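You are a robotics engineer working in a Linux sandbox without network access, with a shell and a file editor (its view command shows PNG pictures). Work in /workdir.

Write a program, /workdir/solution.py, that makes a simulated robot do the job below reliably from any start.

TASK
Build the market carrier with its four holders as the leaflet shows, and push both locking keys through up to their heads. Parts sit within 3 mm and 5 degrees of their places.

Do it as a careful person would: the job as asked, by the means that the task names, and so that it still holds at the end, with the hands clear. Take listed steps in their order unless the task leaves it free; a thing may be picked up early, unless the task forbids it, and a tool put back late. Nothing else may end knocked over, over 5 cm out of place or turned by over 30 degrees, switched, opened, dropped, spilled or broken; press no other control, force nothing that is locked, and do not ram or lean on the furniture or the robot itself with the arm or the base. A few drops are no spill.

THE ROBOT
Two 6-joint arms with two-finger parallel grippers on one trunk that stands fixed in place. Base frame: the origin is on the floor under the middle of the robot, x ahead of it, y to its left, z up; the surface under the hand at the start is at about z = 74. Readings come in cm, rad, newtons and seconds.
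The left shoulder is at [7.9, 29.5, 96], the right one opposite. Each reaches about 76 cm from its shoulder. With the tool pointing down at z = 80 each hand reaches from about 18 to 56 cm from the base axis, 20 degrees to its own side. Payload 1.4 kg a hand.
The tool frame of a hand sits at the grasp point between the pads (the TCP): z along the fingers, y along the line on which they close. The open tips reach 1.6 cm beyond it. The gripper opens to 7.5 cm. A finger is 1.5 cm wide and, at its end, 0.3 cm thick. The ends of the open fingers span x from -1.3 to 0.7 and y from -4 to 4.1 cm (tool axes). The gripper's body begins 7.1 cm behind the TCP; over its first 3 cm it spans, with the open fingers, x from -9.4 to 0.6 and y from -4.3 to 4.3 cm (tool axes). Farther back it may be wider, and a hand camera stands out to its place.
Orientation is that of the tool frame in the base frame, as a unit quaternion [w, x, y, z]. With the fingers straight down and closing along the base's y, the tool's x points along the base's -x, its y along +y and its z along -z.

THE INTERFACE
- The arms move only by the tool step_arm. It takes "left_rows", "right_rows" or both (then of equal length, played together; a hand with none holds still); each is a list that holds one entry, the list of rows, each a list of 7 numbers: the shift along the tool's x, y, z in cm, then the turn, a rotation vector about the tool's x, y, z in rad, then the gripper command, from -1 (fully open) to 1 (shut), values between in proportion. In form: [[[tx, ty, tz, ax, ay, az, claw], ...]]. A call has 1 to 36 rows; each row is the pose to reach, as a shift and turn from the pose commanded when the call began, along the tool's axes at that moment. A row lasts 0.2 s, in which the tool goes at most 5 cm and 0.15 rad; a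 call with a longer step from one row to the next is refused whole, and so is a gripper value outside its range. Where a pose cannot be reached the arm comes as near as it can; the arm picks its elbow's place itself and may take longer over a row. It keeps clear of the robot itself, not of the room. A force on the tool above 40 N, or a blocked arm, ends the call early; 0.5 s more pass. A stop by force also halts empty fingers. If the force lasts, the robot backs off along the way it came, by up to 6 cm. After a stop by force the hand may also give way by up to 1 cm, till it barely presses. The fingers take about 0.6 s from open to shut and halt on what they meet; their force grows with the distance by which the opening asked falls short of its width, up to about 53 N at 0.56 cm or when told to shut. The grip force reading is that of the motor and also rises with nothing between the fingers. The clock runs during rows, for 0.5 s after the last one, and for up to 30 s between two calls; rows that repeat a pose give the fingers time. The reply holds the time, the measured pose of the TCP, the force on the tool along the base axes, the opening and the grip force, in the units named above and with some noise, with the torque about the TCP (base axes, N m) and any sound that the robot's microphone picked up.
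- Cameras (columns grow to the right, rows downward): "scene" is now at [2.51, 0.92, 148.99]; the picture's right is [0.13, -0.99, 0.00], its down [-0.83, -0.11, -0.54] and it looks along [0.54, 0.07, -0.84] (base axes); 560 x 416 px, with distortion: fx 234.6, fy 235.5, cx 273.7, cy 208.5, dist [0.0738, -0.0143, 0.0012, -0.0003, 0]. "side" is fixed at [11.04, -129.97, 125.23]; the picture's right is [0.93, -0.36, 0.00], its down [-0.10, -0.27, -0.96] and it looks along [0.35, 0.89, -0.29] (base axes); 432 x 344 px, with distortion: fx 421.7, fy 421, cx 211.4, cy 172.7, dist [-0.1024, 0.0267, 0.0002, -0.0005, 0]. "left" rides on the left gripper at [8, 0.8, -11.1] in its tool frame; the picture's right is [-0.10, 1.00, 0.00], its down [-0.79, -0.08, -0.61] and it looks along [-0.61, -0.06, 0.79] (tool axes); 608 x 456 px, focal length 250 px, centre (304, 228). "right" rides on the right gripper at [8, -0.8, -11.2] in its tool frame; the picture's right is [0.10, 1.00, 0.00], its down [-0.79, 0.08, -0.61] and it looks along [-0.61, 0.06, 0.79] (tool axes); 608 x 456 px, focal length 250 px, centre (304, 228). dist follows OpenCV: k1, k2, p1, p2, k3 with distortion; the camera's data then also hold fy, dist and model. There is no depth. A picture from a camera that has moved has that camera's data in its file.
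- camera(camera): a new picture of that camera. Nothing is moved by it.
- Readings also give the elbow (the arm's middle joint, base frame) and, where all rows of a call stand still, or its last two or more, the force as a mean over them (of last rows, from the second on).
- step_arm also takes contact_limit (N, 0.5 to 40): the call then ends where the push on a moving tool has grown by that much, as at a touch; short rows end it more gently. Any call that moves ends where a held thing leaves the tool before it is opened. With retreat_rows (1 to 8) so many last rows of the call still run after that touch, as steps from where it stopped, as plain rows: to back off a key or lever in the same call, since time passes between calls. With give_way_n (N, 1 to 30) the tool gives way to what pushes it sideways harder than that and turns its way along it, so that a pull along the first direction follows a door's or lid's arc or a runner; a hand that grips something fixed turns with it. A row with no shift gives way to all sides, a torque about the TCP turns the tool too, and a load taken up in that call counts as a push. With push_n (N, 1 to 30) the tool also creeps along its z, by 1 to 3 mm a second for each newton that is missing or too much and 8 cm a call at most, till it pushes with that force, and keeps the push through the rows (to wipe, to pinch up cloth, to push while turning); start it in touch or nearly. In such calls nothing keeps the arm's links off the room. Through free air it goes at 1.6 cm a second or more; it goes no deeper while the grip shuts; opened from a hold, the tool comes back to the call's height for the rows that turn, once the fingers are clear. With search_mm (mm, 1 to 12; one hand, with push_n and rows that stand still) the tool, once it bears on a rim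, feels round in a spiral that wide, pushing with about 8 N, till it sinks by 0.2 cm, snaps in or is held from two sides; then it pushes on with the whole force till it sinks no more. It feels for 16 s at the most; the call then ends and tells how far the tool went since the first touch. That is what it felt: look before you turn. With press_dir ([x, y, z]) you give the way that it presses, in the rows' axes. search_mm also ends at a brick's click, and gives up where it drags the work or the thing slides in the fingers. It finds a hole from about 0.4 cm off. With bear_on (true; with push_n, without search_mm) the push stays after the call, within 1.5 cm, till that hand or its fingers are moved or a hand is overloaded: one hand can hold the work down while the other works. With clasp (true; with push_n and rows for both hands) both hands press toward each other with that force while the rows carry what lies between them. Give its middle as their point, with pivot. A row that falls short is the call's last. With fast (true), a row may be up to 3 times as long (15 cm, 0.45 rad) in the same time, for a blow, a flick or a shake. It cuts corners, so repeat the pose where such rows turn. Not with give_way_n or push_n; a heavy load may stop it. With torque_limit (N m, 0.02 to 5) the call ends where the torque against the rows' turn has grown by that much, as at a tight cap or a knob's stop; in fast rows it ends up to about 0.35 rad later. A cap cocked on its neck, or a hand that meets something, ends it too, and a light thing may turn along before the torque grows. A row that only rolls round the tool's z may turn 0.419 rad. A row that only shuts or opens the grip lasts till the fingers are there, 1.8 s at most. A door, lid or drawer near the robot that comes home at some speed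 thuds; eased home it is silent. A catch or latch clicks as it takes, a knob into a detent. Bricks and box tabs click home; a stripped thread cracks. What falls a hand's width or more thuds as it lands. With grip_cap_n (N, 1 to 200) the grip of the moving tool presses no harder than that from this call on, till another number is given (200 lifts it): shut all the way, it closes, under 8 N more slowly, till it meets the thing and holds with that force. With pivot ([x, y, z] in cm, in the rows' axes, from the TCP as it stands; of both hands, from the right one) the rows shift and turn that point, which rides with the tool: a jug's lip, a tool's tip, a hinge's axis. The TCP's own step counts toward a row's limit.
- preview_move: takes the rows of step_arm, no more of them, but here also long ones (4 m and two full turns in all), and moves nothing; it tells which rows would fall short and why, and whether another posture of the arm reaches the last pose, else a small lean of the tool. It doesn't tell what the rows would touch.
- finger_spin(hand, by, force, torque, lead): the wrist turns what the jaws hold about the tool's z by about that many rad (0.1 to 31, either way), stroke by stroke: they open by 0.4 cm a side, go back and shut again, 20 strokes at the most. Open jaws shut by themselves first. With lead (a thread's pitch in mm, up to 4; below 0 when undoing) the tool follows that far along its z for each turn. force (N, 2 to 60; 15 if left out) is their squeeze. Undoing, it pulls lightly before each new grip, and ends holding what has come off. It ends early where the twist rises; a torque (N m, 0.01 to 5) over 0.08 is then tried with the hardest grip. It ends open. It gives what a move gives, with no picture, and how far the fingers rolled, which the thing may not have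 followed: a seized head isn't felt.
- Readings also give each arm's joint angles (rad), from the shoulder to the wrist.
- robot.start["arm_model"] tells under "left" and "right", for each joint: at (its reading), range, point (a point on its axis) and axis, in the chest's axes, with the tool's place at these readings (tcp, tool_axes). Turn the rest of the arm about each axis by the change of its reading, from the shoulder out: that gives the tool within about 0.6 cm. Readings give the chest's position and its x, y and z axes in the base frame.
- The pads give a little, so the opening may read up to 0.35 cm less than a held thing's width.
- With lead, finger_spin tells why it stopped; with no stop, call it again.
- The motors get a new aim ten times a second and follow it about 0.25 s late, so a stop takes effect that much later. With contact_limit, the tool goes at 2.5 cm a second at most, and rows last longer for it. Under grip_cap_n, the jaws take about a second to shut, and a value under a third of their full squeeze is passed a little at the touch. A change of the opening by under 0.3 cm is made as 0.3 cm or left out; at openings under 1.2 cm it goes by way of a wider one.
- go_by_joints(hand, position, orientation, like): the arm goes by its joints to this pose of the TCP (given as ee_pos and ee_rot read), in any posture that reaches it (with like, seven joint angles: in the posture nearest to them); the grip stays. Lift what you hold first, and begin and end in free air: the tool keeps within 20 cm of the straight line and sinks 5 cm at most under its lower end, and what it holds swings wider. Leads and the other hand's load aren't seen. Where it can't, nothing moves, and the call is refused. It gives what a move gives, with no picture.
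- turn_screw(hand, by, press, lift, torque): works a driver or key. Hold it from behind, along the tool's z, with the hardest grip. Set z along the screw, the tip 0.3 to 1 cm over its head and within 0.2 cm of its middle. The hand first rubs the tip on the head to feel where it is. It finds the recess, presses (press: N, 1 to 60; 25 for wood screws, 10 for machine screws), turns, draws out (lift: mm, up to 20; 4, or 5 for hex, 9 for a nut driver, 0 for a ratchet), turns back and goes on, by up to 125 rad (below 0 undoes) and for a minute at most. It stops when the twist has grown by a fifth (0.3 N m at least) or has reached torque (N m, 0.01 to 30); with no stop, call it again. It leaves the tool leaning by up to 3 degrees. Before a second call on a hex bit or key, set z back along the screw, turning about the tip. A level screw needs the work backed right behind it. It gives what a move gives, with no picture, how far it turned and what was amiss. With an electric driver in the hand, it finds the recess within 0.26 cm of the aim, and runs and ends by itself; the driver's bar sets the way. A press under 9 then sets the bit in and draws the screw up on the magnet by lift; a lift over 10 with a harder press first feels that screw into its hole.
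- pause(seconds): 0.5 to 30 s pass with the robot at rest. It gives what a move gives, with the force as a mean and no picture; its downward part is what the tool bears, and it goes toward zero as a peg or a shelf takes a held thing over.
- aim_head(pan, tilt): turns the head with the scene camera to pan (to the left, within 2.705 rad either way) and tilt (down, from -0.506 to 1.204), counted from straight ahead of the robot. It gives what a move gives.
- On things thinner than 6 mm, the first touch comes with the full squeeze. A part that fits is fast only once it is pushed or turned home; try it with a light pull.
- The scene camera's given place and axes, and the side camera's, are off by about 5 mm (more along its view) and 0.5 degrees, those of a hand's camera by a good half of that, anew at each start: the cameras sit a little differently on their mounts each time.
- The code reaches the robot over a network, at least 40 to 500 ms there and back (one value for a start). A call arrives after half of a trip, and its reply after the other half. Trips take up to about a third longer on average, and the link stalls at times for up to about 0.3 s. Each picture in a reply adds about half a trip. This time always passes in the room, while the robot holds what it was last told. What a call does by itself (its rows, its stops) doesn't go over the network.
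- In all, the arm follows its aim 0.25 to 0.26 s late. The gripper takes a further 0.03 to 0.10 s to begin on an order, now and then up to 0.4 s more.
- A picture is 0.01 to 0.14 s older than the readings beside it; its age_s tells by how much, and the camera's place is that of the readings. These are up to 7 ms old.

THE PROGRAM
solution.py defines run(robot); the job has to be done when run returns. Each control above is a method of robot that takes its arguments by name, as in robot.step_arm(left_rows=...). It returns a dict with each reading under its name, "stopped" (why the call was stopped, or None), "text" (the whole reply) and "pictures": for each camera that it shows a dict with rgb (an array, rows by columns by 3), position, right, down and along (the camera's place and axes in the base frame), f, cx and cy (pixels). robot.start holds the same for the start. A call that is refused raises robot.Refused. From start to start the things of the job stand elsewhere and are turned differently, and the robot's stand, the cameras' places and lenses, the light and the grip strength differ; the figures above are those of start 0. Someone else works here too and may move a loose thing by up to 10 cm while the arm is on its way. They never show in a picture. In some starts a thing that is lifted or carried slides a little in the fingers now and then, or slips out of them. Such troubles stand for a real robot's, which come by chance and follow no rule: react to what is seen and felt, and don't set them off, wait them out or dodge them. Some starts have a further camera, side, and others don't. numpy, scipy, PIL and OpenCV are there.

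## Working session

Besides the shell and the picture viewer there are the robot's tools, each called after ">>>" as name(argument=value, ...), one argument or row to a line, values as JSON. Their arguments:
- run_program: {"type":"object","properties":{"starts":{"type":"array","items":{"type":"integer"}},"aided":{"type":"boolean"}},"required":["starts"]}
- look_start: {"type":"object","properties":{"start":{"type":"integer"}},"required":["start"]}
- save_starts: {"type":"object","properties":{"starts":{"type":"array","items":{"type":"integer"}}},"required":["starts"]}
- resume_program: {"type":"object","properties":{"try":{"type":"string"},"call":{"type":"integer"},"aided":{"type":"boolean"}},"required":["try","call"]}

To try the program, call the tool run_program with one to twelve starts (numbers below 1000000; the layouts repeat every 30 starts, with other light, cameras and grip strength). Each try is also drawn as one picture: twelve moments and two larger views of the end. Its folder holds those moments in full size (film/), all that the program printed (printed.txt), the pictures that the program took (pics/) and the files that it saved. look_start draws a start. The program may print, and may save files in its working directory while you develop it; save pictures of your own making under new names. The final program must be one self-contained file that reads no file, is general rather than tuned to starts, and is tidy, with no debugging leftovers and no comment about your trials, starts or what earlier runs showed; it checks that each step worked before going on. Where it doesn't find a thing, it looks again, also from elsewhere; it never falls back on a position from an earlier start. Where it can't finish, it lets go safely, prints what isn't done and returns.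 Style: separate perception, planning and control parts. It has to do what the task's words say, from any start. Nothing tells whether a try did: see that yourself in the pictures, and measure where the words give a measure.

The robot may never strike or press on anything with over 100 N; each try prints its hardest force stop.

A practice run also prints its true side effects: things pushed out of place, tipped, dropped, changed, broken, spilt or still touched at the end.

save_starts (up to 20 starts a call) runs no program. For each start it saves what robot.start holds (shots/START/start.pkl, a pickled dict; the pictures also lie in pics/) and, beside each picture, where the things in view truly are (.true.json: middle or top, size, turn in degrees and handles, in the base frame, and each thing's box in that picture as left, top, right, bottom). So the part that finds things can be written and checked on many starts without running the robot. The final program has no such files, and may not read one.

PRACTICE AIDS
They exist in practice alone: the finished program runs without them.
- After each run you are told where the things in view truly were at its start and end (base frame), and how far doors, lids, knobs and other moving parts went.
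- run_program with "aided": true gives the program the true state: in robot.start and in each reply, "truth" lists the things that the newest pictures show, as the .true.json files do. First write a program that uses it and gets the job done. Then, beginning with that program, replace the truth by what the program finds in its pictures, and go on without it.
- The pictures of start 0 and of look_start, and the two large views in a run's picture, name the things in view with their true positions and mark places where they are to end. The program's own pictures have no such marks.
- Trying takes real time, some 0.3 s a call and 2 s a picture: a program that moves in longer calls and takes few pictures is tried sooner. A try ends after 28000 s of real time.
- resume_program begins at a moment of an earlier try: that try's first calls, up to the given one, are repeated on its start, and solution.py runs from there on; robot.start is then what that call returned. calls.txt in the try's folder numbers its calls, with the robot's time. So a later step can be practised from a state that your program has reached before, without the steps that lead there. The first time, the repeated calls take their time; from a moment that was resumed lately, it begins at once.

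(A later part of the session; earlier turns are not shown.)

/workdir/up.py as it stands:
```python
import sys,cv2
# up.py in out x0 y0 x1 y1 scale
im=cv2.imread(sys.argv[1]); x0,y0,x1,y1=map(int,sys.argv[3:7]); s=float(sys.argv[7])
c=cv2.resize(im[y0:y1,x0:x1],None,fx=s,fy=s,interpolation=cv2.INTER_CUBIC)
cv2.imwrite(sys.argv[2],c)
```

View /workdir/v/a.png

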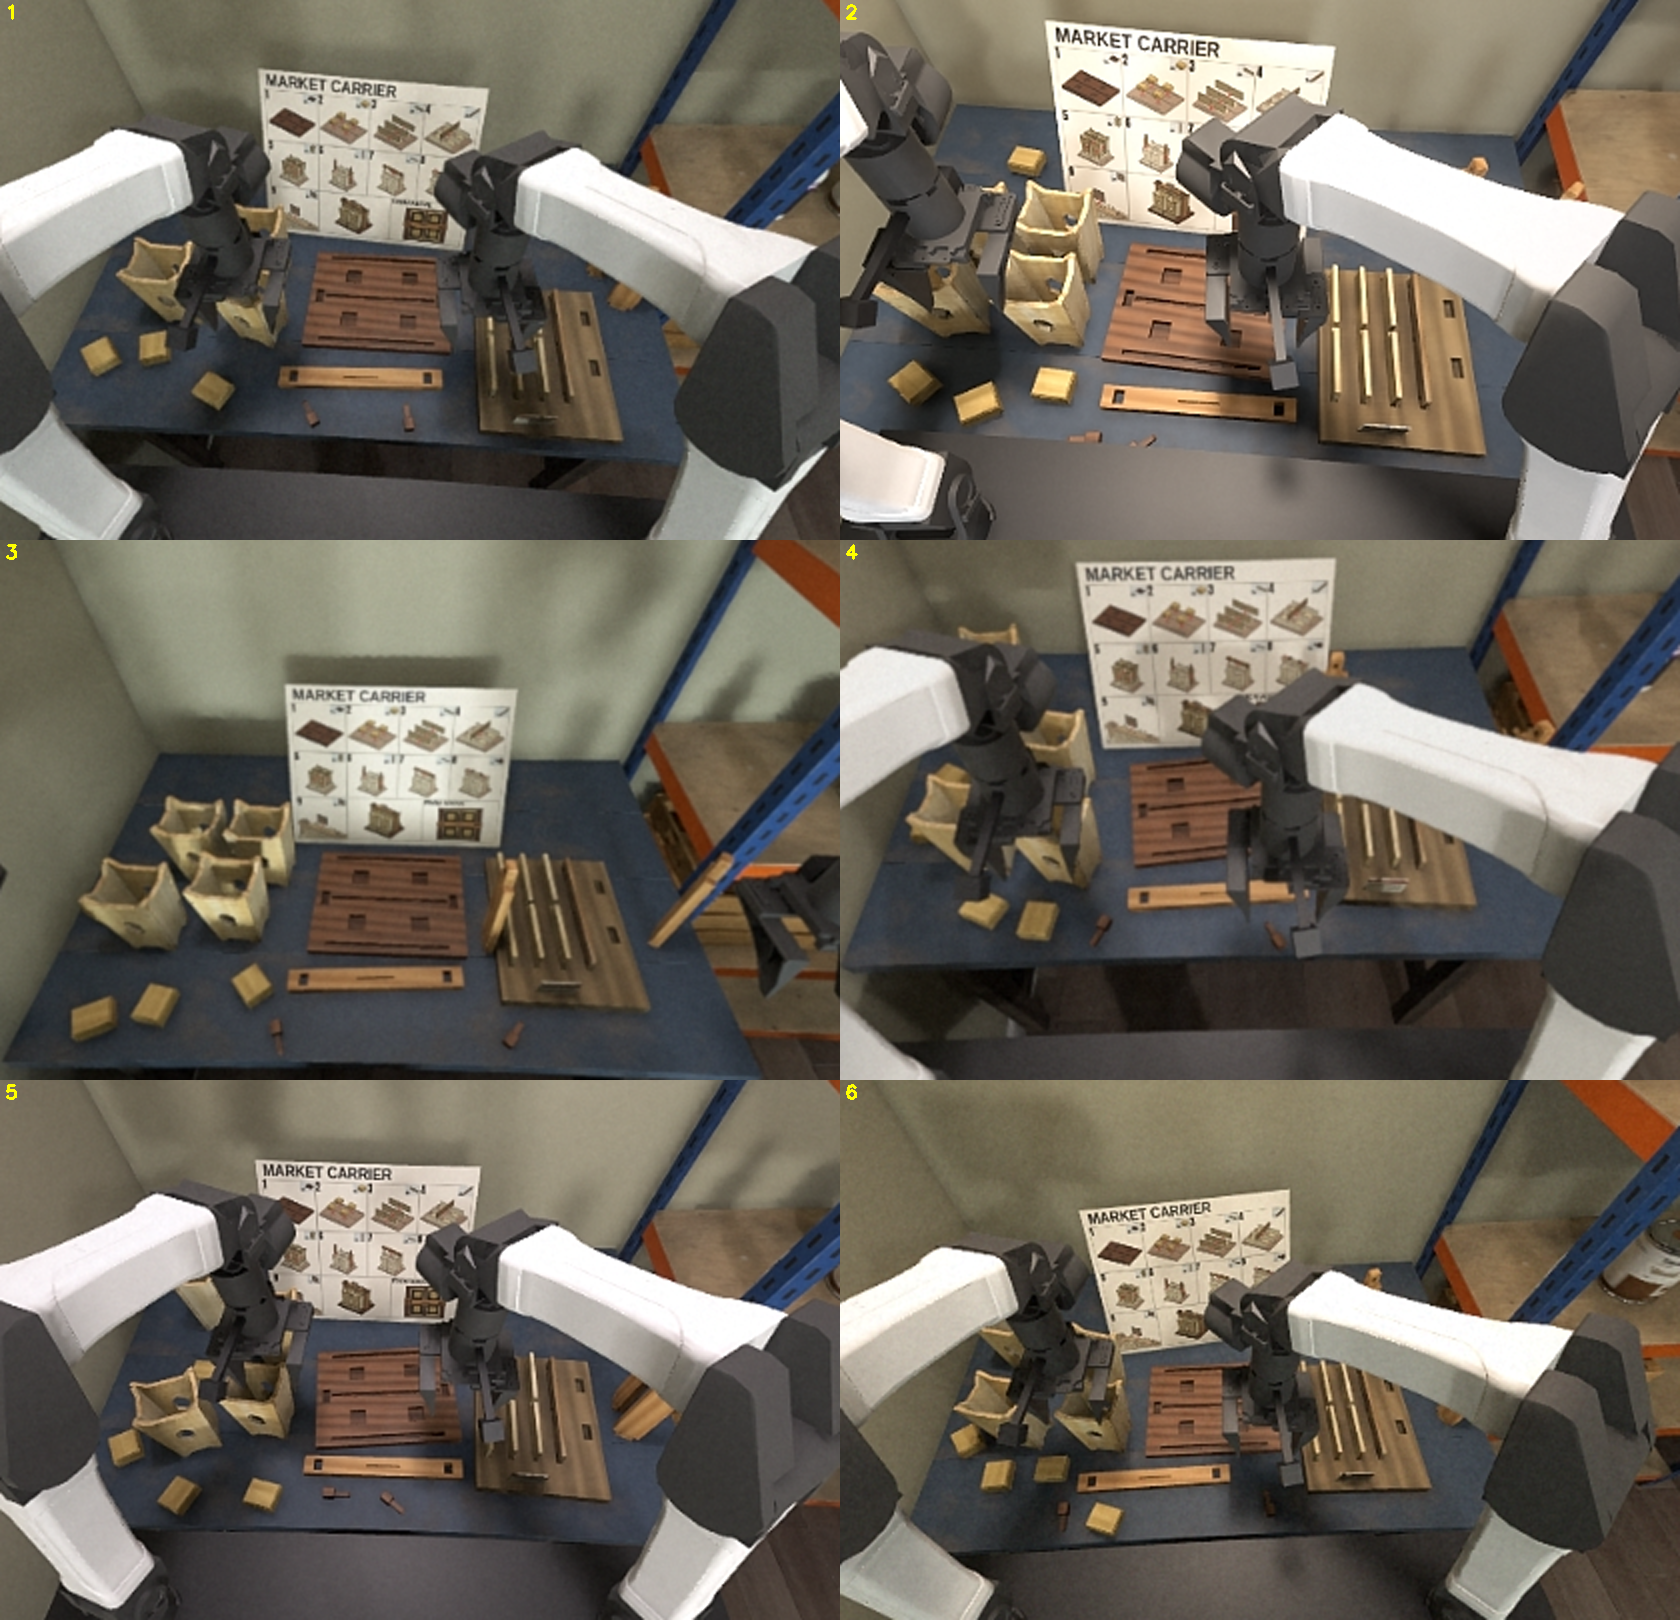

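View /workdir/v/b.png

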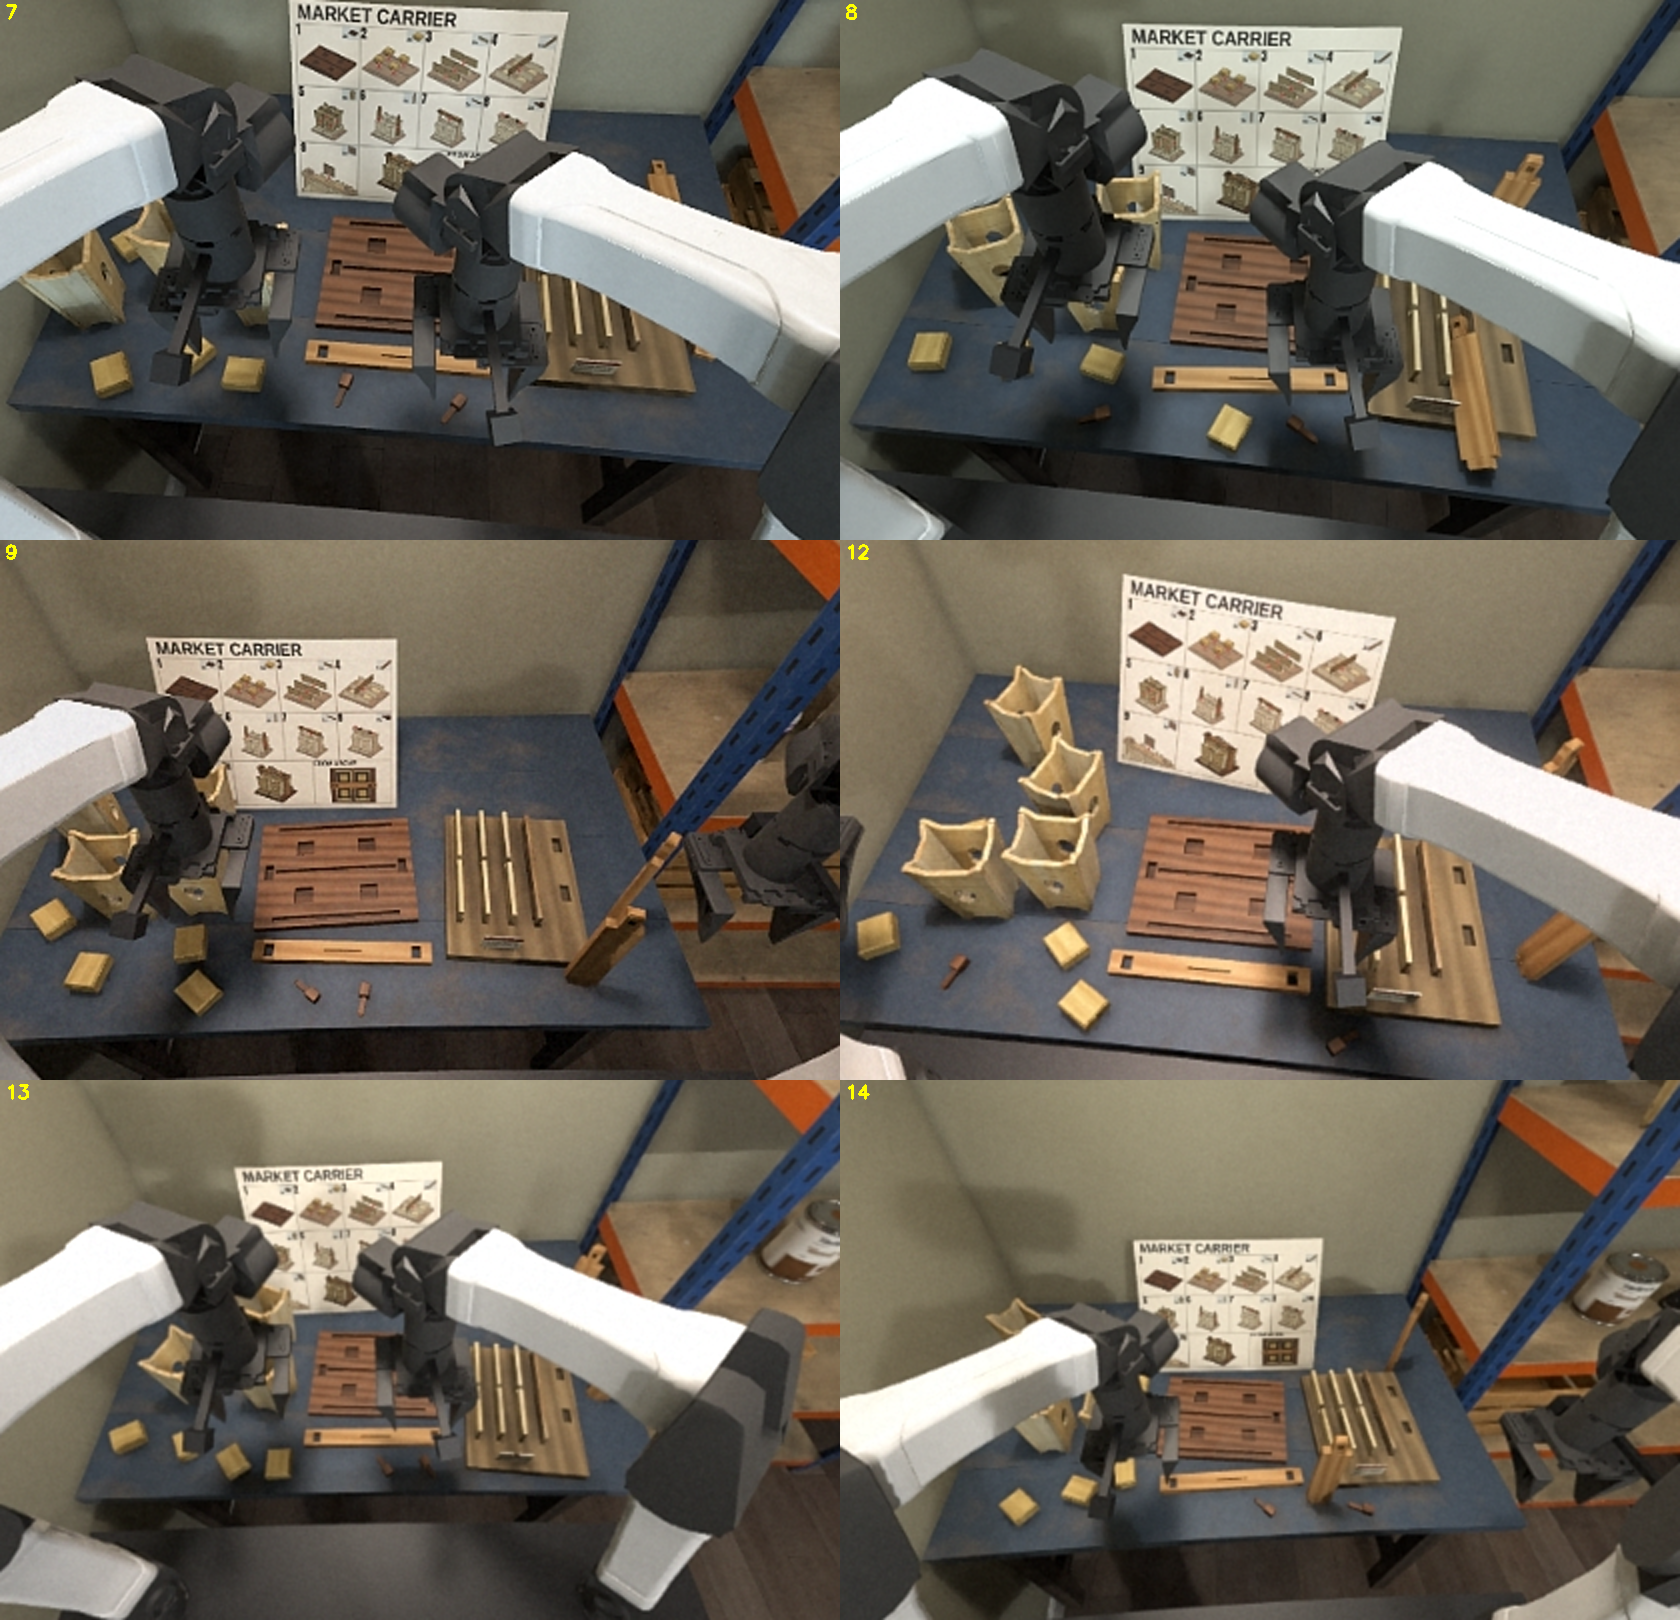

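```bash
cd /workdir; python3 -c "
import json,glob,os,pickle,numpy as np
for s in sorted(int(x) for x in os.listdir('shots')):
    T={}
    for f in glob.glob(f'shots/{s}/pics/*.true.json'):
        for t in json.load(open(f))['things']:
            T[(t['name'],tuple(t['centre']))]=t
    st=pickle.load(open(f'shots/{s}/start.pkl','rb'))
    o=f'{s}: '
    by={}
    for (n,c),t in T.items(): by.setdefault(n,[]).append(t)
    ab={'carrier floor':'F','cross divider':'X','carrier upright':'U','locking key':'K','handle bar':'B','seat block':'S','market holder':'H'}
    for n in ab:
        o+=ab[n]+''.join('(%.0f,%.0f,%.0f)'%(t['centre'][0],t['centre'][1],t['yaw']) for t in by.get(n,[]))+' '
    print(o, by['carrier floor'][0]['foot_top_z'][0], [n for n in by if n not in ab and n not in('long divider','stall card')])
    if s<6: print({n:by[n][0]['size'] for n in by})
"

```

```text
0: F(59,-3,-90) X(54,-38,-7) U(71,-43,-15)(51,-51,61) K(36,-15,160)(36,4,4) B(42,-5,-90) S(38,36,-81)(45,46,162)(37,23,172) H(50,32,19)(49,18,3)  74.0 []
{'carrier floor': [27.4, 21.6, 1.8], 'long divider': [21.2, 0.8, 4.8], 'cross divider': [21.4, 0.8, 4.0], 'carrier upright': [1.4, 4.6, 22.7], 'locking key': [4.8, 1.6, 1.8], 'handle bar': [28.6, 3.4, 1.6], 'stall card': [6.0, 0.2, 5.0], 'seat block': [5.3, 4.4, 3.2], 'market holder': [8.1, 9.6, 15.8]}
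1: F(52,5,-90) X(43,-28,0) U(61,-38,-14)(54,-41,158) K(28,15,33)(29,-2,10) B(35,7,-88) S(38,44,19)(36,53,40) H(48,41,-2)(44,26,-18)(58,28,-1)  74.0 []
{'carrier floor': [27.4, 21.6, 1.8], 'long divider': [21.2, 0.8, 4.8], 'cross divider': [21.4, 0.8, 4.0], 'carrier upright': [1.4, 4.6, 22.7], 'locking key': [4.8, 1.6, 1.8], 'handle bar': [28.6, 3.4, 1.6], 'stall card': [6.0, 0.2, 5.0], 'market holder': [8.1, 9.6, 15.8], 'seat block': [5.3, 4.4, 3.2]}
2: F(42,8,-93) X(38,-26,0) U(54,-29,101)(51,-40,-132) K(19,14,-51)(19,22,97) B(26,6,-90) S(69,43,-99)(26,28,-94)(26,48,55) H(37,45,11)(37,29,0)  74.0 []
{'carrier floor': [27.4, 21.6, 1.8], 'long divider': [21.2, 0.8, 4.8], 'cross divider': [21.4, 0.8, 4.0], 'carrier upright': [1.4, 4.6, 22.7], 'locking key': [4.8, 1.6, 1.8], 'handle bar': [28.6, 3.4, 1.6], 'stall card': [6.0, 0.2, 5.0], 'seat block': [5.3, 4.4, 3.2], 'market holder': [8.1, 9.6, 15.8]}
3: F(52,1,-91) X(50,-32,-1) U(47,-46,55)(45,-16,89) K(28,17,-160)(29,-19,-40) B(37,3,-88) S(32,36,168)(30,45,114)(50,51,154) H(46,40,-5)(48,26,-5)  74.0 []
{'carrier floor': [27.4, 21.6, 1.8], 'long divider': [21.2, 0.8, 4.8], 'cross divider': [21.4, 0.8, 4.0], 'carrier upright': [1.4, 4.6, 22.7], 'locking key': [4.8, 1.6, 1.8], 'handle bar': [28.6, 3.4, 1.6], 'stall card': [6.0, 0.2, 5.0], 'seat block': [5.3, 4.4, 3.2], 'market holder': [8.1, 9.6, 15.8]}
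4: F(57,2,-84) X(54,-32,-4) U(54,-44,98)(69,-18,177) K(33,-7,27)(34,19,155) B(40,1,-87) S(35,29,-7)(38,37,-115)(63,49,-30) H(48,38,-7)(45,25,-17)  74.0 []
{'carrier floor': [27.4, 21.6, 1.8], 'long divider': [21.2, 0.8, 4.8], 'cross divider': [21.4, 0.8, 4.0], 'carrier upright': [1.4, 4.6, 22.7], 'locking key': [4.8, 1.6, 1.8], 'handle bar': [28.6, 3.4, 1.6], 'stall card': [6.0, 0.2, 5.0], 'seat block': [5.3, 4.4, 3.2], 'market holder': [8.1, 9.6, 15.8]}
5: F(46,2,-85) X(43,-30,-4) U(46,-44,-104)(39,-43,-24) K(26,10,-90)(24,-0,-128) B(31,2,-90) S(24,36,156)(50,38,-92)(33,48,29) H(36,36,21)(40,23,-6)  74.0 []
{'carrier floor': [27.4, 21.6, 1.8], 'long divider': [21.2, 0.8, 4.8], 'cross divider': [21.4, 0.8, 4.0], 'carrier upright': [1.4, 4.6, 22.7], 'locking key': [4.8, 1.6, 1.8], 'handle bar': [28.6, 3.4, 1.6], 'stall card': [6.0, 0.2, 5.0], 'seat block': [5.3, 4.4, 3.2], 'market holder': [8.1, 9.6, 15.8]}
6: F(46,2,-90) X(43,-30,-1) U(42,-46,114)(61,-30,13) K(24,29,-176)(25,-8,4) B(31,13,-89) S(32,42,-176)(33,32,-90)(40,50,-146) H(42,39,-12)(40,23,-9)  74.0 []
7: F(56,2,-90) X(55,-32,0) U(56,-46,99)(74,-43,121) K(35,10,167)(33,-6,145) B(41,2,-90) S(58,47,139)(38,32,144)(34,42,-152) H(46,48,106)(52,35,175)  74.0 []
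8: F(53,0,-89) X(49,-31,-1) U(64,-34,168)(38,-29,92) K(29,23,112)(30,-7,-122) B(37,1,-84) S(37,23,77)(36,49,8)(36,36,20) H(50,41,28)(46,24,3)  74.0 []
9: F(52,8,-87) X(50,-26,-4) U(31,-30,-16)(42,-39,-131) K(30,12,51)(29,3,170) B(36,6,-92) S(38,30,9)(34,45,-8)(43,53,-136) H(46,41,1)(47,29,1)  74.0 []
12: F(46,6,-90) X(44,-25,0) U(36,-38,-81)(58,-38,-146) K(27,42,162)(23,-12,-53) B(31,6,-90) S(31,54,29)(24,23,-121)(49,47,119) H(39,41,6)(42,29,0)  74.0 []
13: F(51,2,-92) X(44,-32,-5) U(64,-41,-46)(45,-45,-27) K(29,-9,-150)(30,0,32) B(36,2,-90) S(30,20,-177)(36,49,119)(34,38,-154) H(47,37,-112)(46,23,-108)  74.0 []
14: F(56,-3,-97) X(55,-37,0) U(36,-20,171)(69,-45,-129) K(35,-10,46)(34,-28,67) B(41,-4,-90) S(43,18,9)(40,26,-111)(38,36,47) H(54,33,86)(52,19,0)  74.0 []
15: F(50,2,-89) X(44,-35,2) U(28,-13,-35)(66,-33,-20) K(29,19,112)(29,-5,75) B(35,1,-87) S(35,27,-89)(35,50,-87)(46,49,111) H(48,37,4)(47,24,-18)  74.0 []
16: F(51,6,-90) X(45,-28,6) U(66,-4,-62)(67,-21,-36) K(36,34,1)(29,24,-23) B(34,7,-82) S(39,29,94)(39,40,-91)(33,51,128) H(51,42,-8)(48,27,2)  74.0 []
17: F(55,-3,-91) X(55,-35,2) U(70,-38,-173)(46,-48,-96) K(34,0,136)(34,-12,2) B(41,-2,-90) S(46,46,66)(39,19,-133)(64,38,-66) H(52,34,18)(50,18,177)  74.0 []
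19: F(53,6,-94) X(50,-27,0) U(64,-25,3)(68,-19,30) K(37,40,88)(29,-8,-4) B(36,6,-97) S(28,18,163)(34,27,108)(35,47,170) H(47,46,160)(45,33,3)  74.0 []
20: F(56,7,-93) X(55,-27,0) U(69,-24,-39)(72,-17,96) K(34,12,119)(34,-14,-117) B(40,8,-88) S(63,39,-174)(35,50,-103)(36,39,-70) H(49,52,-48)(53,28,-4)  74.0 []
21: F(51,3,-94) X(50,-29,0) U(28,-13,49)(30,-31,-167) K(29,18,14)(29,-4,-132) B(36,2,-90) S(38,26,-103)(38,36,69)(33,48,87) H(48,45,-91)(47,26,-2)  74.0 []
22: F(46,1,-90) X(47,-30,-1) U(50,-46,-178)(39,-43,127) K(26,14,91)(25,-13,88) B(31,2,-90) S(23,29,115)(38,36,-113)(49,46,-87) H(32,47,117)(40,25,3)  74.0 []
23: F(51,0,-85) X(51,-31,-2) U(29,-25,108)(68,-24,95) K(29,-7,-177)(27,5,-114) B(36,2,-90) S(37,22,-96)(31,37,-145)(34,48,152) H(46,40,-164)(47,25,0)  74.0 []
24: F(56,-2,-94) X(56,-36,3) U(32,-36,91)(50,-20,-120) K(34,-27,-27)(33,-5,-35) B(40,-4,-91) S(43,18,-95)(38,42,45)(42,28,-72) H(52,33,-11)(52,19,-1)  74.0 []
25: F(45,2,-89) X(45,-33,-10) U(29,-14,94)(61,-18,-160) K(22,4,77)(22,-7,90) B(28,1,-86) S(29,35,-170)(47,51,-39)(29,49,-94) H(39,37,-19)(34,24,0)  74.0 []
26: F(46,3,-94) X(42,-31,-3) U(60,-31,-93)(59,-22,-28) K(24,2,-103)(25,-11,14) B(31,6,-90) S(33,31,-94)(26,41,32)(55,41,171) H(35,52,-51)(42,32,2)  74.0 []
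28: F(45,2,-89) X(45,-32,0) U(48,-44,-163)(50,-15,106) K(24,1,79)(24,-21,-117) B(30,-1,-92) S(33,21,60)(31,36,-85)(29,48,140) H(43,38,-134)(42,24,0)  74.0 []
29: F(56,-4,-90) X(54,-35,4) U(70,-45,-107)(42,-48,-47) K(43,21,-98)(34,-15,78) B(41,-4,-90) S(34,4,23)(69,29,124)(51,35,-113) H(41,42,-112)(53,19,-2)  74.0 []
40: F(54,4,93) X(49,-27,-1) U(27,-22,-146)(52,-42,-26) K(32,32,-107)(38,-8,125) B(31,4,-83) S(30,44,37)(69,34,-101)(38,54,60) H(46,41,-4)(42,29,1)  74.0 []
41: F(57,-6,-90) X(55,-37,0) U(35,-33,151)(70,-34,166) K(34,6,-158)(41,15,-78) B(41,-4,-92) S(39,31,42)(44,22,-22) H(52,32,0)(53,15,-2)(65,19,15)  74.0 []
```

```bash
cd /workdir; python3 -c "
import json,glob,os,pickle,numpy as np
for s in sorted(int(x) for x in os.listdir('shots')):
    st=pickle.load(open(f'shots/{s}/start.pkl','rb'))
    P=st['pictures']
    print(s,np.round(st['left_ee_pos']),np.round(st['right_ee_pos']),np.round(st['chest position']),st['head pan, tilt'],np.round(P['scene']['position']),P['scene']['rgb'].shape[:2],P['scene']['f'],P['left']['rgb'].shape[:2],P['left']['f'],P['right']['f'],'dist' in P['left'],'side' in P and np.round(P['side']['position']))
"

```

```text
0 [37. 22. 96.] [ 30. -14. 100.] [ 0. -0. 96.] [0.129, 0.998] [  3.   1. 149.] (416, 560) 234.6 (456, 608) 249.8 249.8 False [  11. -130.  125.]
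1 [33. 22. 96.] [ 32. -10.  96.] [-0. -0. 96.] [0.07, 1.026] [  2.   0. 149.] (416, 560) 224.9 (456, 608) 249.8 249.8 False [ 27. -91. 112.]
2 [28. 32. 98.] [27. -2. 96.] [-0. -0. 96.] [0.077, 1.089] [  2.   0. 148.] (416, 560) 260.7 (456, 608) 249.8 249.8 False [  37. -130.  125.]
3 [ 26.  47. 101.] [ 27. -45.  99.] [ 0.  0. 96.] [0.028, 0.89] [  3.   0. 150.] (416, 560) 236.8 (456, 608) 249.8 249.8 False [ -35. -100.  146.]
4 [33. 22. 96.] [27. -6. 96.] [ 0. -0. 96.] [-0.019, 1.026] [  2.  -0. 149.] (416, 560) 257.0 (456, 608) 249.8 249.8 False [ -16. -114.  122.]
5 [35. 18. 96.] [ 32. -10.  96.] [ 0. -0. 96.] [0.024, 1.044] [  2.   0. 149.] (416, 560) 214.7 (456, 608) 249.8 249.8 False [ 23. -90. 123.]
6 [33. 22. 96.] [26. -6. 96.] [ 0.  0. 96.] [-0.042, 1.021] [  2.  -0. 149.] (416, 560) 199.6 (456, 608) 249.8 249.8 False [ -15. -162.  130.]
7 [ 28.  18. 100.] [27. -6. 96.] [-0. -0. 96.] [0.075, 1.016] [  2.   1. 149.] (416, 560) 277.9 (456, 608) 249.8 249.8 False [ 10. -91. 121.]
8 [ 28.  18. 100.] [26. -6. 96.] [ 0. -0. 96.] [0.113, 1.019] [  2.   1. 149.] (416, 560) 274.6 (456, 608) 249.8 249.8 False [ 25. -81. 126.]
9 [33. 22. 96.] [ 29. -41.  96.] [-0. -0. 96.] [-0.021, 0.962] [  3.  -0. 149.] (416, 560) 244.7 (456, 608) 249.8 249.8 False [  22. -212.  145.]
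12 [23. 50. 96.] [26. -6. 96.] [ 0. -0. 96.] [0.099, 1.005] [  2.   1. 149.] (416, 560) 271.6 (456, 608) 249.8 249.8 False [ 49. -87. 113.]
13 [ 28.  18. 100.] [ 27.  -6. 100.] [ 0.  0. 96.] [-0.017, 1.045] [  2.  -0. 149.] (416, 560) 198.9 (456, 608) 249.8 249.8 False [  7. -86. 123.]
14 [32. 11. 96.] [ 26. -48.  96.] [ 0. -0. 96.] [-0.07, 0.906] [  3.  -1. 150.] (416, 560) 200.3 (456, 608) 249.8 249.8 False [ -36. -108.  126.]
15 [34. 20. 96.] [26. -6. 99.] [-0. -0. 96.] [0.155, 1.018] [  2.   1. 149.] (416, 560) 265.2 (456, 608) 249.8 249.8 False [ -73. -165.  165.]
16 [30. 25. 96.] [27. -5. 96.] [-0. -0. 96.] [0.234, 1.019] [  2.   2. 149.] (416, 560) 235.5 (456, 608) 249.8 249.8 False [ 33. -78. 122.]
17 [ 26.   9. 102.] [ 31. -12.  96.] [ 0. -0. 96.] [-0.091, 1.028] [  2.  -1. 149.] (416, 560) 220.1 (456, 608) 249.8 249.8 False [ 15. -85. 130.]
19 [32. 24. 96.] [26. -8. 99.] [-0.  0. 96.] [0.269, 1.047] [  2.   2. 149.] (416, 560) 246.9 (456, 608) 249.8 249.8 False [ 29. -80. 110.]
20 [32. 23. 96.] [ 29. -43. 101.] [ 0. -0. 96.] [0.187, 0.97] [  3.   1. 149.] (416, 560) 229.4 (456, 608) 249.8 249.8 False [  14. -122.  117.]
21 [34. 25. 96.] [ 32. -10.  96.] [ 0.  0. 96.] [0.093, 1.03] [  2.   1. 149.] (416, 560) 229.5 (456, 608) 249.8 249.8 False [ 35. -81. 117.]
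22 [34. 20. 96.] [ 26.  -8. 101.] [-0.  0. 96.] [0.059, 1.054] [  2.   0. 149.] (416, 560) 244.7 (456, 608) 249.8 249.8 False [ 32. -90. 132.]
23 [35. 19. 96.] [33. -7. 96.] [ 0.  0. 96.] [0.129, 1.016] [  2.   1. 149.] (416, 560) 262.2 (456, 608) 249.8 249.8 False [  16. -115.  125.]
24 [30. 14. 96.] [ 35. -18.  96.] [ 0. -0. 96.] [-0.021, 1.005] [  3.  -0. 149.] (416, 560) 236.7 (456, 608) 249.8 249.8 False [  -8. -106.  135.]
25 [34. 20. 96.] [ 31. -11.  96.] [-0.  0. 96.] [0.222, 1.08] [  2.   1. 148.] (416, 560) 249.5 (456, 608) 249.8 249.8 False [  5. -81. 116.]
26 [24. 50. 96.] [27. -5. 96.] [ 0. -0. 96.] [0.251, 1.045] [  2.   2. 149.] (416, 560) 225.5 (456, 608) 249.8 249.8 False [  8. -72. 127.]
28 [33. 21. 96.] [ 26.  -8. 101.] [ 0. -0. 96.] [0.003, 1.04] [  2.   0. 149.] (416, 560) 247.3 (456, 608) 249.8 249.8 False [ 14. -89. 119.]
29 [31. 10. 96.] [ 26.  -8. 101.] [ 0.  0. 96.] [-0.054, 1.025] [  2.  -0. 149.] (416, 560) 276.3 (456, 608) 249.8 249.8 False [ -6. -85. 121.]
40 [24. 49. 98.] [ 26.  -7. 101.] [-0.  0. 96.] [0.052, 1.026] [  2.   0. 149.] (416, 560) 267.9 (456, 608) 249.8 249.8 False [ 14. -85. 110.]
41 [31. 13. 96.] [26. -7. 99.] [-0.  0. 96.] [-0.054, 1.014] [  2.  -0. 149.] (416, 560) 224.4 (456, 608) 249.8 249.8 False [  -2. -115.  111.]
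```

>>> look_start(
  start=3,
)

```text
t: 0.0
left_ee_pos: [25.71, 47.42, 100.9]
left_ee_rot: [0.0, -0.006, 1.0, 0.002]
left_contact_force: [0.2, -0.4, -0.2]
left_moment: [0.05, -0.02, 0.02]
left_finger_gap: 7.5
left_grip_force: 0.1
left_joint angles: [-0.627, 0.099, 0.0, 1.606, 1.435, 1.573, -0.613]
left_elbow: [9.81, 32.69, 122.31]
right_ee_pos: [26.99, -45.32, 98.97]
right_ee_rot: [-0.007, 0.005, 1.0, 0.002]
right_contact_force: [0.1, -1.4, 0.1]
right_moment: [0.04, 0.02, -0.04]
right_finger_gap: 7.5
right_grip_force: 0.0
right_joint angles: [-0.541, 0.105, 0.0, 1.679, 1.37, 1.576, -0.531]
right_elbow: [10.11, -32.5, 122.31]
chest position: [0.0, 0.01, 96.0]
chest axes: [[1.0, 0.0, 0.0], [0.0, 1.0, 0.0], [0.0, 0.0, 1.0]]
head pan, tilt: [0.028, 0.89]
pictures: runs/003_start3/pics/000_scene.png, runs/003_start3/pics/000_right.png, runs/003_start3/pics/000_left.png, runs/003_start3/pics/000_side.png
```

```bash
cd /workdir; python3 up.py runs/003_start3/pics/000_scene.png v/a.png 40 80 560 340 2.5; cat > solution.py <<'E'
import numpy as np, pickle
from scipy.spatial.transform import Rotation as Rot
def q2R(q): return Rot.from_quat([q[1],q[2],q[3],q[0]]).as_matrix()
def R2q(R):
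    q=Rot.from_matrix(R).as_quat(); return [float(q[3]),float(q[0]),float(q[1]),float(q[2])]
def toolR(yaw,pitch):
    # pitch>0: fingers lean forward
    R0=np.array([[-1,0,0],[0,1,0],[0,0,-1.]])
    return Rot.from_euler('z',yaw,degrees=True).as_matrix()@Rot.from_euler('y',-pitch,degrees=True).as_matrix()@R0
def run(robot):
    log=[]
    for hand,p,yaw,pitch in [('left',(40,25,104),0,0),('left',(50,12,100),-10,20),('left',(62,10,98),0,20),('left',(65,5,95),0,20),('left',(65,-3,95),0,20),('left',(62,3,88),0,20),('left',(50,2,90),0,-20),('left',(35,25,104),0,0)]:
        try:
            r=robot.go_by_joints(hand=hand,position=list(p),orientation=R2q(toolR(yaw,pitch)))
            print(r['text'])
            c=robot.camera(camera=hand)
            log.append(c)
        except robot.Refused as e: print('refused',p,e)
    print(c['text'], c.keys())
    r=robot.step_arm(left_rows=[[[0,0,0,0,0,0,0]]*2])
    print(r['text'], r.keys(), r['pictures'].keys())
    r=robot.preview_move(left_rows=[[[-60,0,0,0,0,0,0]]*2])
    print(r)
E
```

```text
(no output)
```

View /workdir/v/a.png

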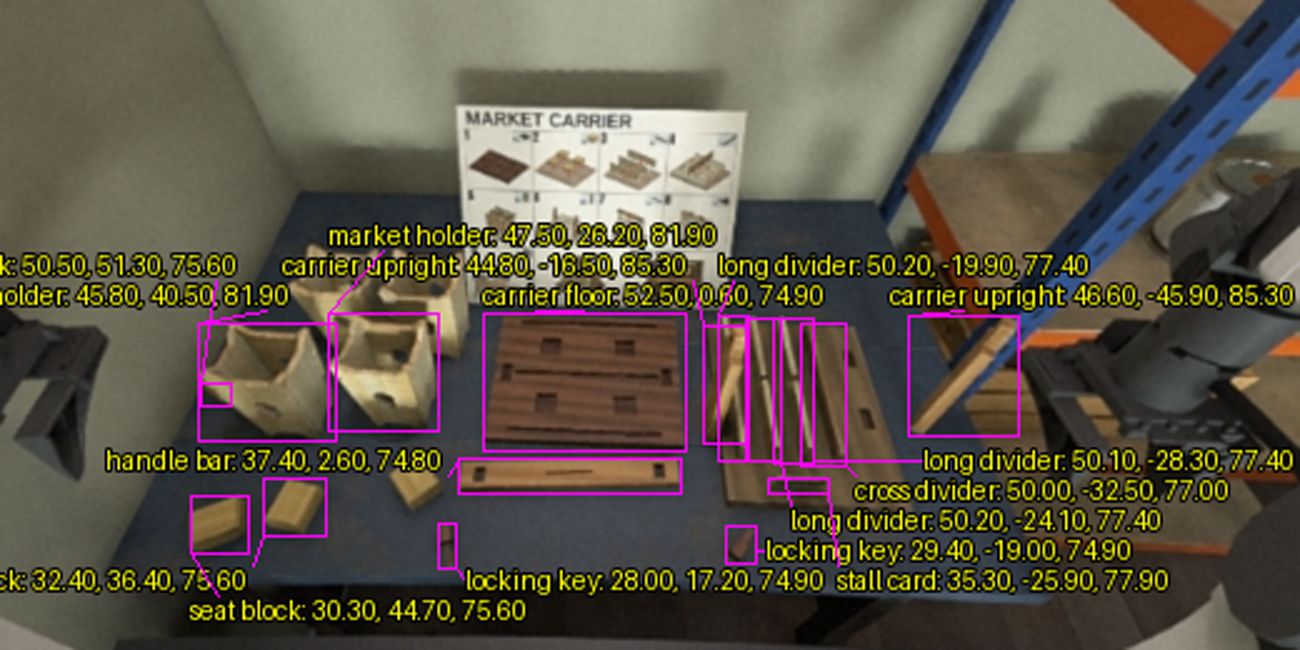

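>>> run_program(
  starts=[3],
  aided=true,
)

```text
start 3: the program ran to its end; ended at 4 s after 11 calls; force stops 0; side effects: none; picture: runs/004_start3/film.png
truly, at the start (base frame, cm): carrier floor middle [52.5, 0.6, 74.9], turned -91.0 degrees; long divider middle [50.2, -19.9, 77.4], turned -1.0 degrees; long divider middle [50.2, -24.1, 77.4], turned -1.0 degrees; long divider middle [50.1, -28.3, 77.4], turned -1.0 degrees; cross divider middle [50.0, -32.5, 77.0], turned -1.0 degrees; carrier upright middle [46.6, -45.9, 85.3], turned 55.0 degrees; locking key middle [28.0, 17.2, 74.9], turned -160.0 degrees; carrier upright middle [44.8, -16.5, 85.3], turned 89.0 degrees; locking key middle [29.4, -19.0, 74.9], turned -40.0 degrees; handle bar middle [37.4, 2.6, 74.8], turned -88.0 degrees; stall card middle [35.3, -25.9, 77.9], turned -91.0 degrees; seat block middle [32.4, 36.4, 75.6], turned 168.0 degrees; market holder middle [45.8, 40.5, 81.9], turned -5.0 degrees; seat block middle [30.3, 44.7, 75.6], turned 114.0 degrees; market holder middle [47.5, 26.2, 81.9], turned -5.0 degrees; seat block middle [50.5, 51.3, 75.6], turned 154.0 degrees
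truly, at the end (base frame, cm): carrier floor middle [52.5, 0.6, 74.9], turned -91.0 degrees; long divider middle [50.2, -19.9, 77.4], turned -1.0 degrees; long divider middle [50.2, -24.1, 77.4], turned -1.0 degrees; long divider middle [50.1, -28.3, 77.4], turned -1.0 degrees; cross divider middle [50.0, -32.5, 77.0], turned -1.0 degrees; carrier upright middle [46.6, -45.9, 85.3], turned 55.0 degrees; locking key middle [28.0, 17.2, 74.9], turned -160.0 degrees; carrier upright middle [44.8, -16.5, 85.3], turned 89.0 degrees; locking key middle [29.4, -19.0, 74.9], turned -40.0 degrees; handle bar middle [37.4, 2.6, 74.8], turned -88.0 degrees; stall card middle [35.3, -25.9, 77.9], turned -91.0 degrees; seat block middle [32.4, 36.4, 75.6], turned 168.0 degrees; market holder middle [45.8, 40.5, 81.9], turned -5.0 degrees; seat block middle [30.3, 44.7, 75.6], turned 114.0 degrees; market holder middle [47.5, 26.2, 81.9], turned -5.0 degrees; market holder middle [59.4, 23.2, 81.9], turned -3.0 degrees
hort: row 1, 2 (row 1: joint 4 at its end (1 is at the shoulder); short by 58.5 cm and 0.0 rad; no clear posture reaches the last pose from here)', 'left hand would fall short': 'row 1, 2 (row 1: joint 4 at its end (1 is at the shoulder); short by 58.5 cm and 0.0 rad; no clear posture reaches the last pose from here)', 'truth': [{'name': 'carrier floor', 'centre': [52.5, 0.6, 74.9], 'size': [27.4, 21.6, 1.8], 'yaw': -91.0, 'tilt': 0, 'foot_top_z': [74.0, 75.8]}, {'name': 'long divider', 'centre': [50.2, -19.9, 77.4], 'size': [21.2, 0.8, 4.8], 'yaw': -1.0, 'tilt': 0, 'foot_top_z': [75.0, 79.8]}, {'name': 'long divider', 'centre': [50.2, -24.1, 77.4], 'size': [21.2, 0.8, 4.8], 'yaw': -1.0, 'tilt': 0, 'foot_top_z': [75.0, 79.8]}, {'name': 'long divider', 'centre': [50.1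, -28.3, 77.4], 'size': [21.2, 0.8, 4.8], 'yaw': -1.0, 'tilt': 0, 'foot_top_z': [75.0, 79.8]}, {'name': 'cross divider', 'centre': [50.0, -32.5, 77.0], 'size': [21.4, 0.8, 4.0], 'yaw': -1.0, 'tilt': 0, 'foot_top_z': [75.0, 79.0]}, {'name': 'carrier upright', 'centre': [46.6, -45.9, 85.3], 'size': [1.4, 4.6, 22.7], 'yaw': 55.0, 'tilt': 0, 'foot_top_z': [74.0, 96.7]}, {'name': 'locking key', 'centre': [28.0, 17.2, 74.9], 'size': [4.8, 1.6, 1.8], 'yaw': -160.0, 'tilt': 0, 'foot_top_z': [74.0, 75.8]}, {'name': 'carrier upright', 'centre': [44.8, -16.5, 85.3], 'size': [1.4, 4.6, 22.7], 'yaw': 89.0, 'tilt': 0, 'foot_top_z': [74.0, 96.7]}, {'name': 'locking key', 'centre': [29.4, -19.0, 74.9], 'size': [4.8, 1.6, 1.8], 'yaw': -40.0, 'tilt': 0, 'foot_top_z': [74.0, 75.8]}, {'name': 'handle bar', 'centre': [37.4, 2.6, 74.8], 'size': [28.6, 3.4, 1.6], 'yaw': -88.0, 'tilt': 0, 'foot_top_z': [74.0, 75.6]}, {'name': 'stall card', 'centre': [35.3, -25.9, 77.9], 'size': [6.0, 0.2, 5.0], 'yaw': -91.0, 'tilt': 3, 'foot_top_z': [75.4, 80.4]}, {'name': 'seat block', 'centre': [32.4, 36.4, 75.6], 'size': [5.3, 4.4, 3.2], 'yaw': 168.0, 'tilt': 0, 'foot_top_z': [74.0, 77.2]}, {'name': 'market holder', 'centre': [45.8, 40.5, 81.9], 'size': [8.1, 9.6, 15.8], 'yaw': -5.0, 'tilt': 0, 'foot_top_z': [74.0, 89.8]}, {'name': 'seat block', 'centre': [30.3, 44.7, 75.6], 'size': [5.3, 4.4, 3.2], 'yaw': 114.0, 'tilt': 0, 'foot_top_z': [74.0, 77.2]}, {'name': 'market holder', 'centre': [47.5, 26.2, 81.9], 'size': [8.1, 9.6, 15.8], 'yaw': -5.0, 'tilt': 0, 'foot_top_z': [74.0, 89.8]}, {'name': 'seat block', 'centre': [50.5, 51.3, 75.6], 'size': [5.3, 4.4, 3.2], 'yaw': 154.0, 'tilt': 0, 'foot_top_z': [74.0, 77.2]}], 'pictures': {}}
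```

```bash
cd /workdir; cut -c1-300 runs/004_start3/printed.txt | head -70; cat runs/004_start3/calls.txt; ls runs/004_start3/*
```

```text
refused (40, 25, 104) it found no way there; nothing moved
t: 1.5
left_ee_pos: [49.39, 11.17, 100.3]
left_ee_rot: [0.172, 0.114, 0.978, -0.026]
left_contact_force: [-7.9, 3.0, -4.4]
left_moment: [-0.02, -0.02, -0.08]
left_finger_gap: 7.5
left_grip_force: 0.0
left_joint angles: [0.41, 0.726, 0.0, 0.735, 1.335, 1.621, 0.169]
left_elbow: [23.9, 22.21, 115.71]
right_ee_pos: [26.97, -45.35, 98.97]
right_ee_rot: [-0.007, 0.006, 1.0, 0.001]
right_contact_force: [0.4, 0.5, 1.5]
right_moment: [0.0, 0.02, 0.01]
right_finger_gap: 7.5
right_grip_force: 0.0
right_joint angles: [-0.541, 0.105, 0.0, 1.679, 1.37, 1.576, -0.531]
right_elbow: [10.11, -32.5, 122.31]
chest position: [0.0, -0.0, 96.0]
chest axes: [[1.0, -0.0002, 0.0], [0.0002, 1.0, 0.0], [0.0, 0.0, 1.0]]
head pan, tilt: [0.028, 0.89]
refused (62, 10, 98) it found no way there; nothing moved
refused (65, 5, 95) it found no way there; nothing moved
refused (65, -3, 95) it found no way there; nothing moved
refused (62, 3, 88) it found no way there; nothing moved
refused (50, 2, 90) it found no way there; nothing moved
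refused (35, 25, 104) it found no way there; nothing moved
taken dict_keys(['stopped', 'text', 'taken', 'truth', 'pictures'])
t: 3.4
left_ee_pos: [49.75, 11.88, 100.36]
left_ee_rot: [0.174, 0.092, 0.98, -0.021]
left_contact_force: [-4.0, 1.0, -1.5]
left_mean force: [-3.84, 1.7, -1.88]
left_moment: [-0.01, 0.04, -0.07]
left_finger_gap: 3.81
left_grip_force: 0.1
left_joint angles: [0.396, 0.726, 0.0, 0.733, 1.335, 1.634, 0.199]
left_elbow: [24.0, 22.5, 115.71]
right_ee_pos: [26.99, -45.32, 98.97]
right_ee_rot: [-0.007, 0.006, 1.0, 0.001]
right_contact_force: [0.8, -0.2, 0.1]
right_mean force: [-0.02, 0.3, 0.28]
right_moment: [-0.01, 0.01, 0.04]
right_finger_gap: 7.5
right_grip_force: 0.0
right_joint angles: [-0.541, 0.105, 0.0, 1.679, 1.37, 1.576, -0.529]
right_elbow: [10.11, -32.5, 122.31]
left joints allow a turn about the tool's z of: [2.269, -1.92]
chest position: [0.0, 0.01, 96.0]
chest axes: [[1.0, 0.0, 0.0], [0.0, 1.0, 0.0], [0.0, 0.0, 1.0]]
head pan, tilt: [0.028, 0.89] dict_keys(['stopped', 'text', 't', 'left_ee_pos', 'left_ee_rot', 'left_contact_force', 'left_mean force', 'left_moment', 'left_finger_gap', 'left_grip_force', 'left_joint angles', 'left_elbow', 'right_ee_pos', 'right_ee_rot', 'right_contact_force', 'right_mean force', '
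{'stopped': None, 'text': 'left hand would fall short: row 1, 2 (row 1: joint 4 at its end (1 is at the shoulder); short by 58.5 cm and 0.0 rad; no clear posture reaches the last pose from here)', 'left hand would fall short': 'row 1, 2 (row 1: joint 4 at its end (1 is at the shoulder); short by 58.
1 1.5 s go_by_joints
2 1.6 s camera
3 3.4 s step_arm
4 3.5 s preview_move
runs/004_start3/calls.txt
runs/004_start3/film.png
runs/004_start3/printed.txt
runs/004_start3/solution.py

runs/004_start3/film:
00_0s.png
01_0s.png
02_0s.png
03_0s.png
04_0s.png
05_0s.png
06_4s.png
07_4s.png
08_4s.png
09_4s.png
10_4s.png
11_4s.png

runs/004_start3/pics:
000_left.json
000_left.png
000_right.json
000_right.png
000_scene.json
000_scene.png
000_side.json
000_side.png
003_left.json
003_left.png
```

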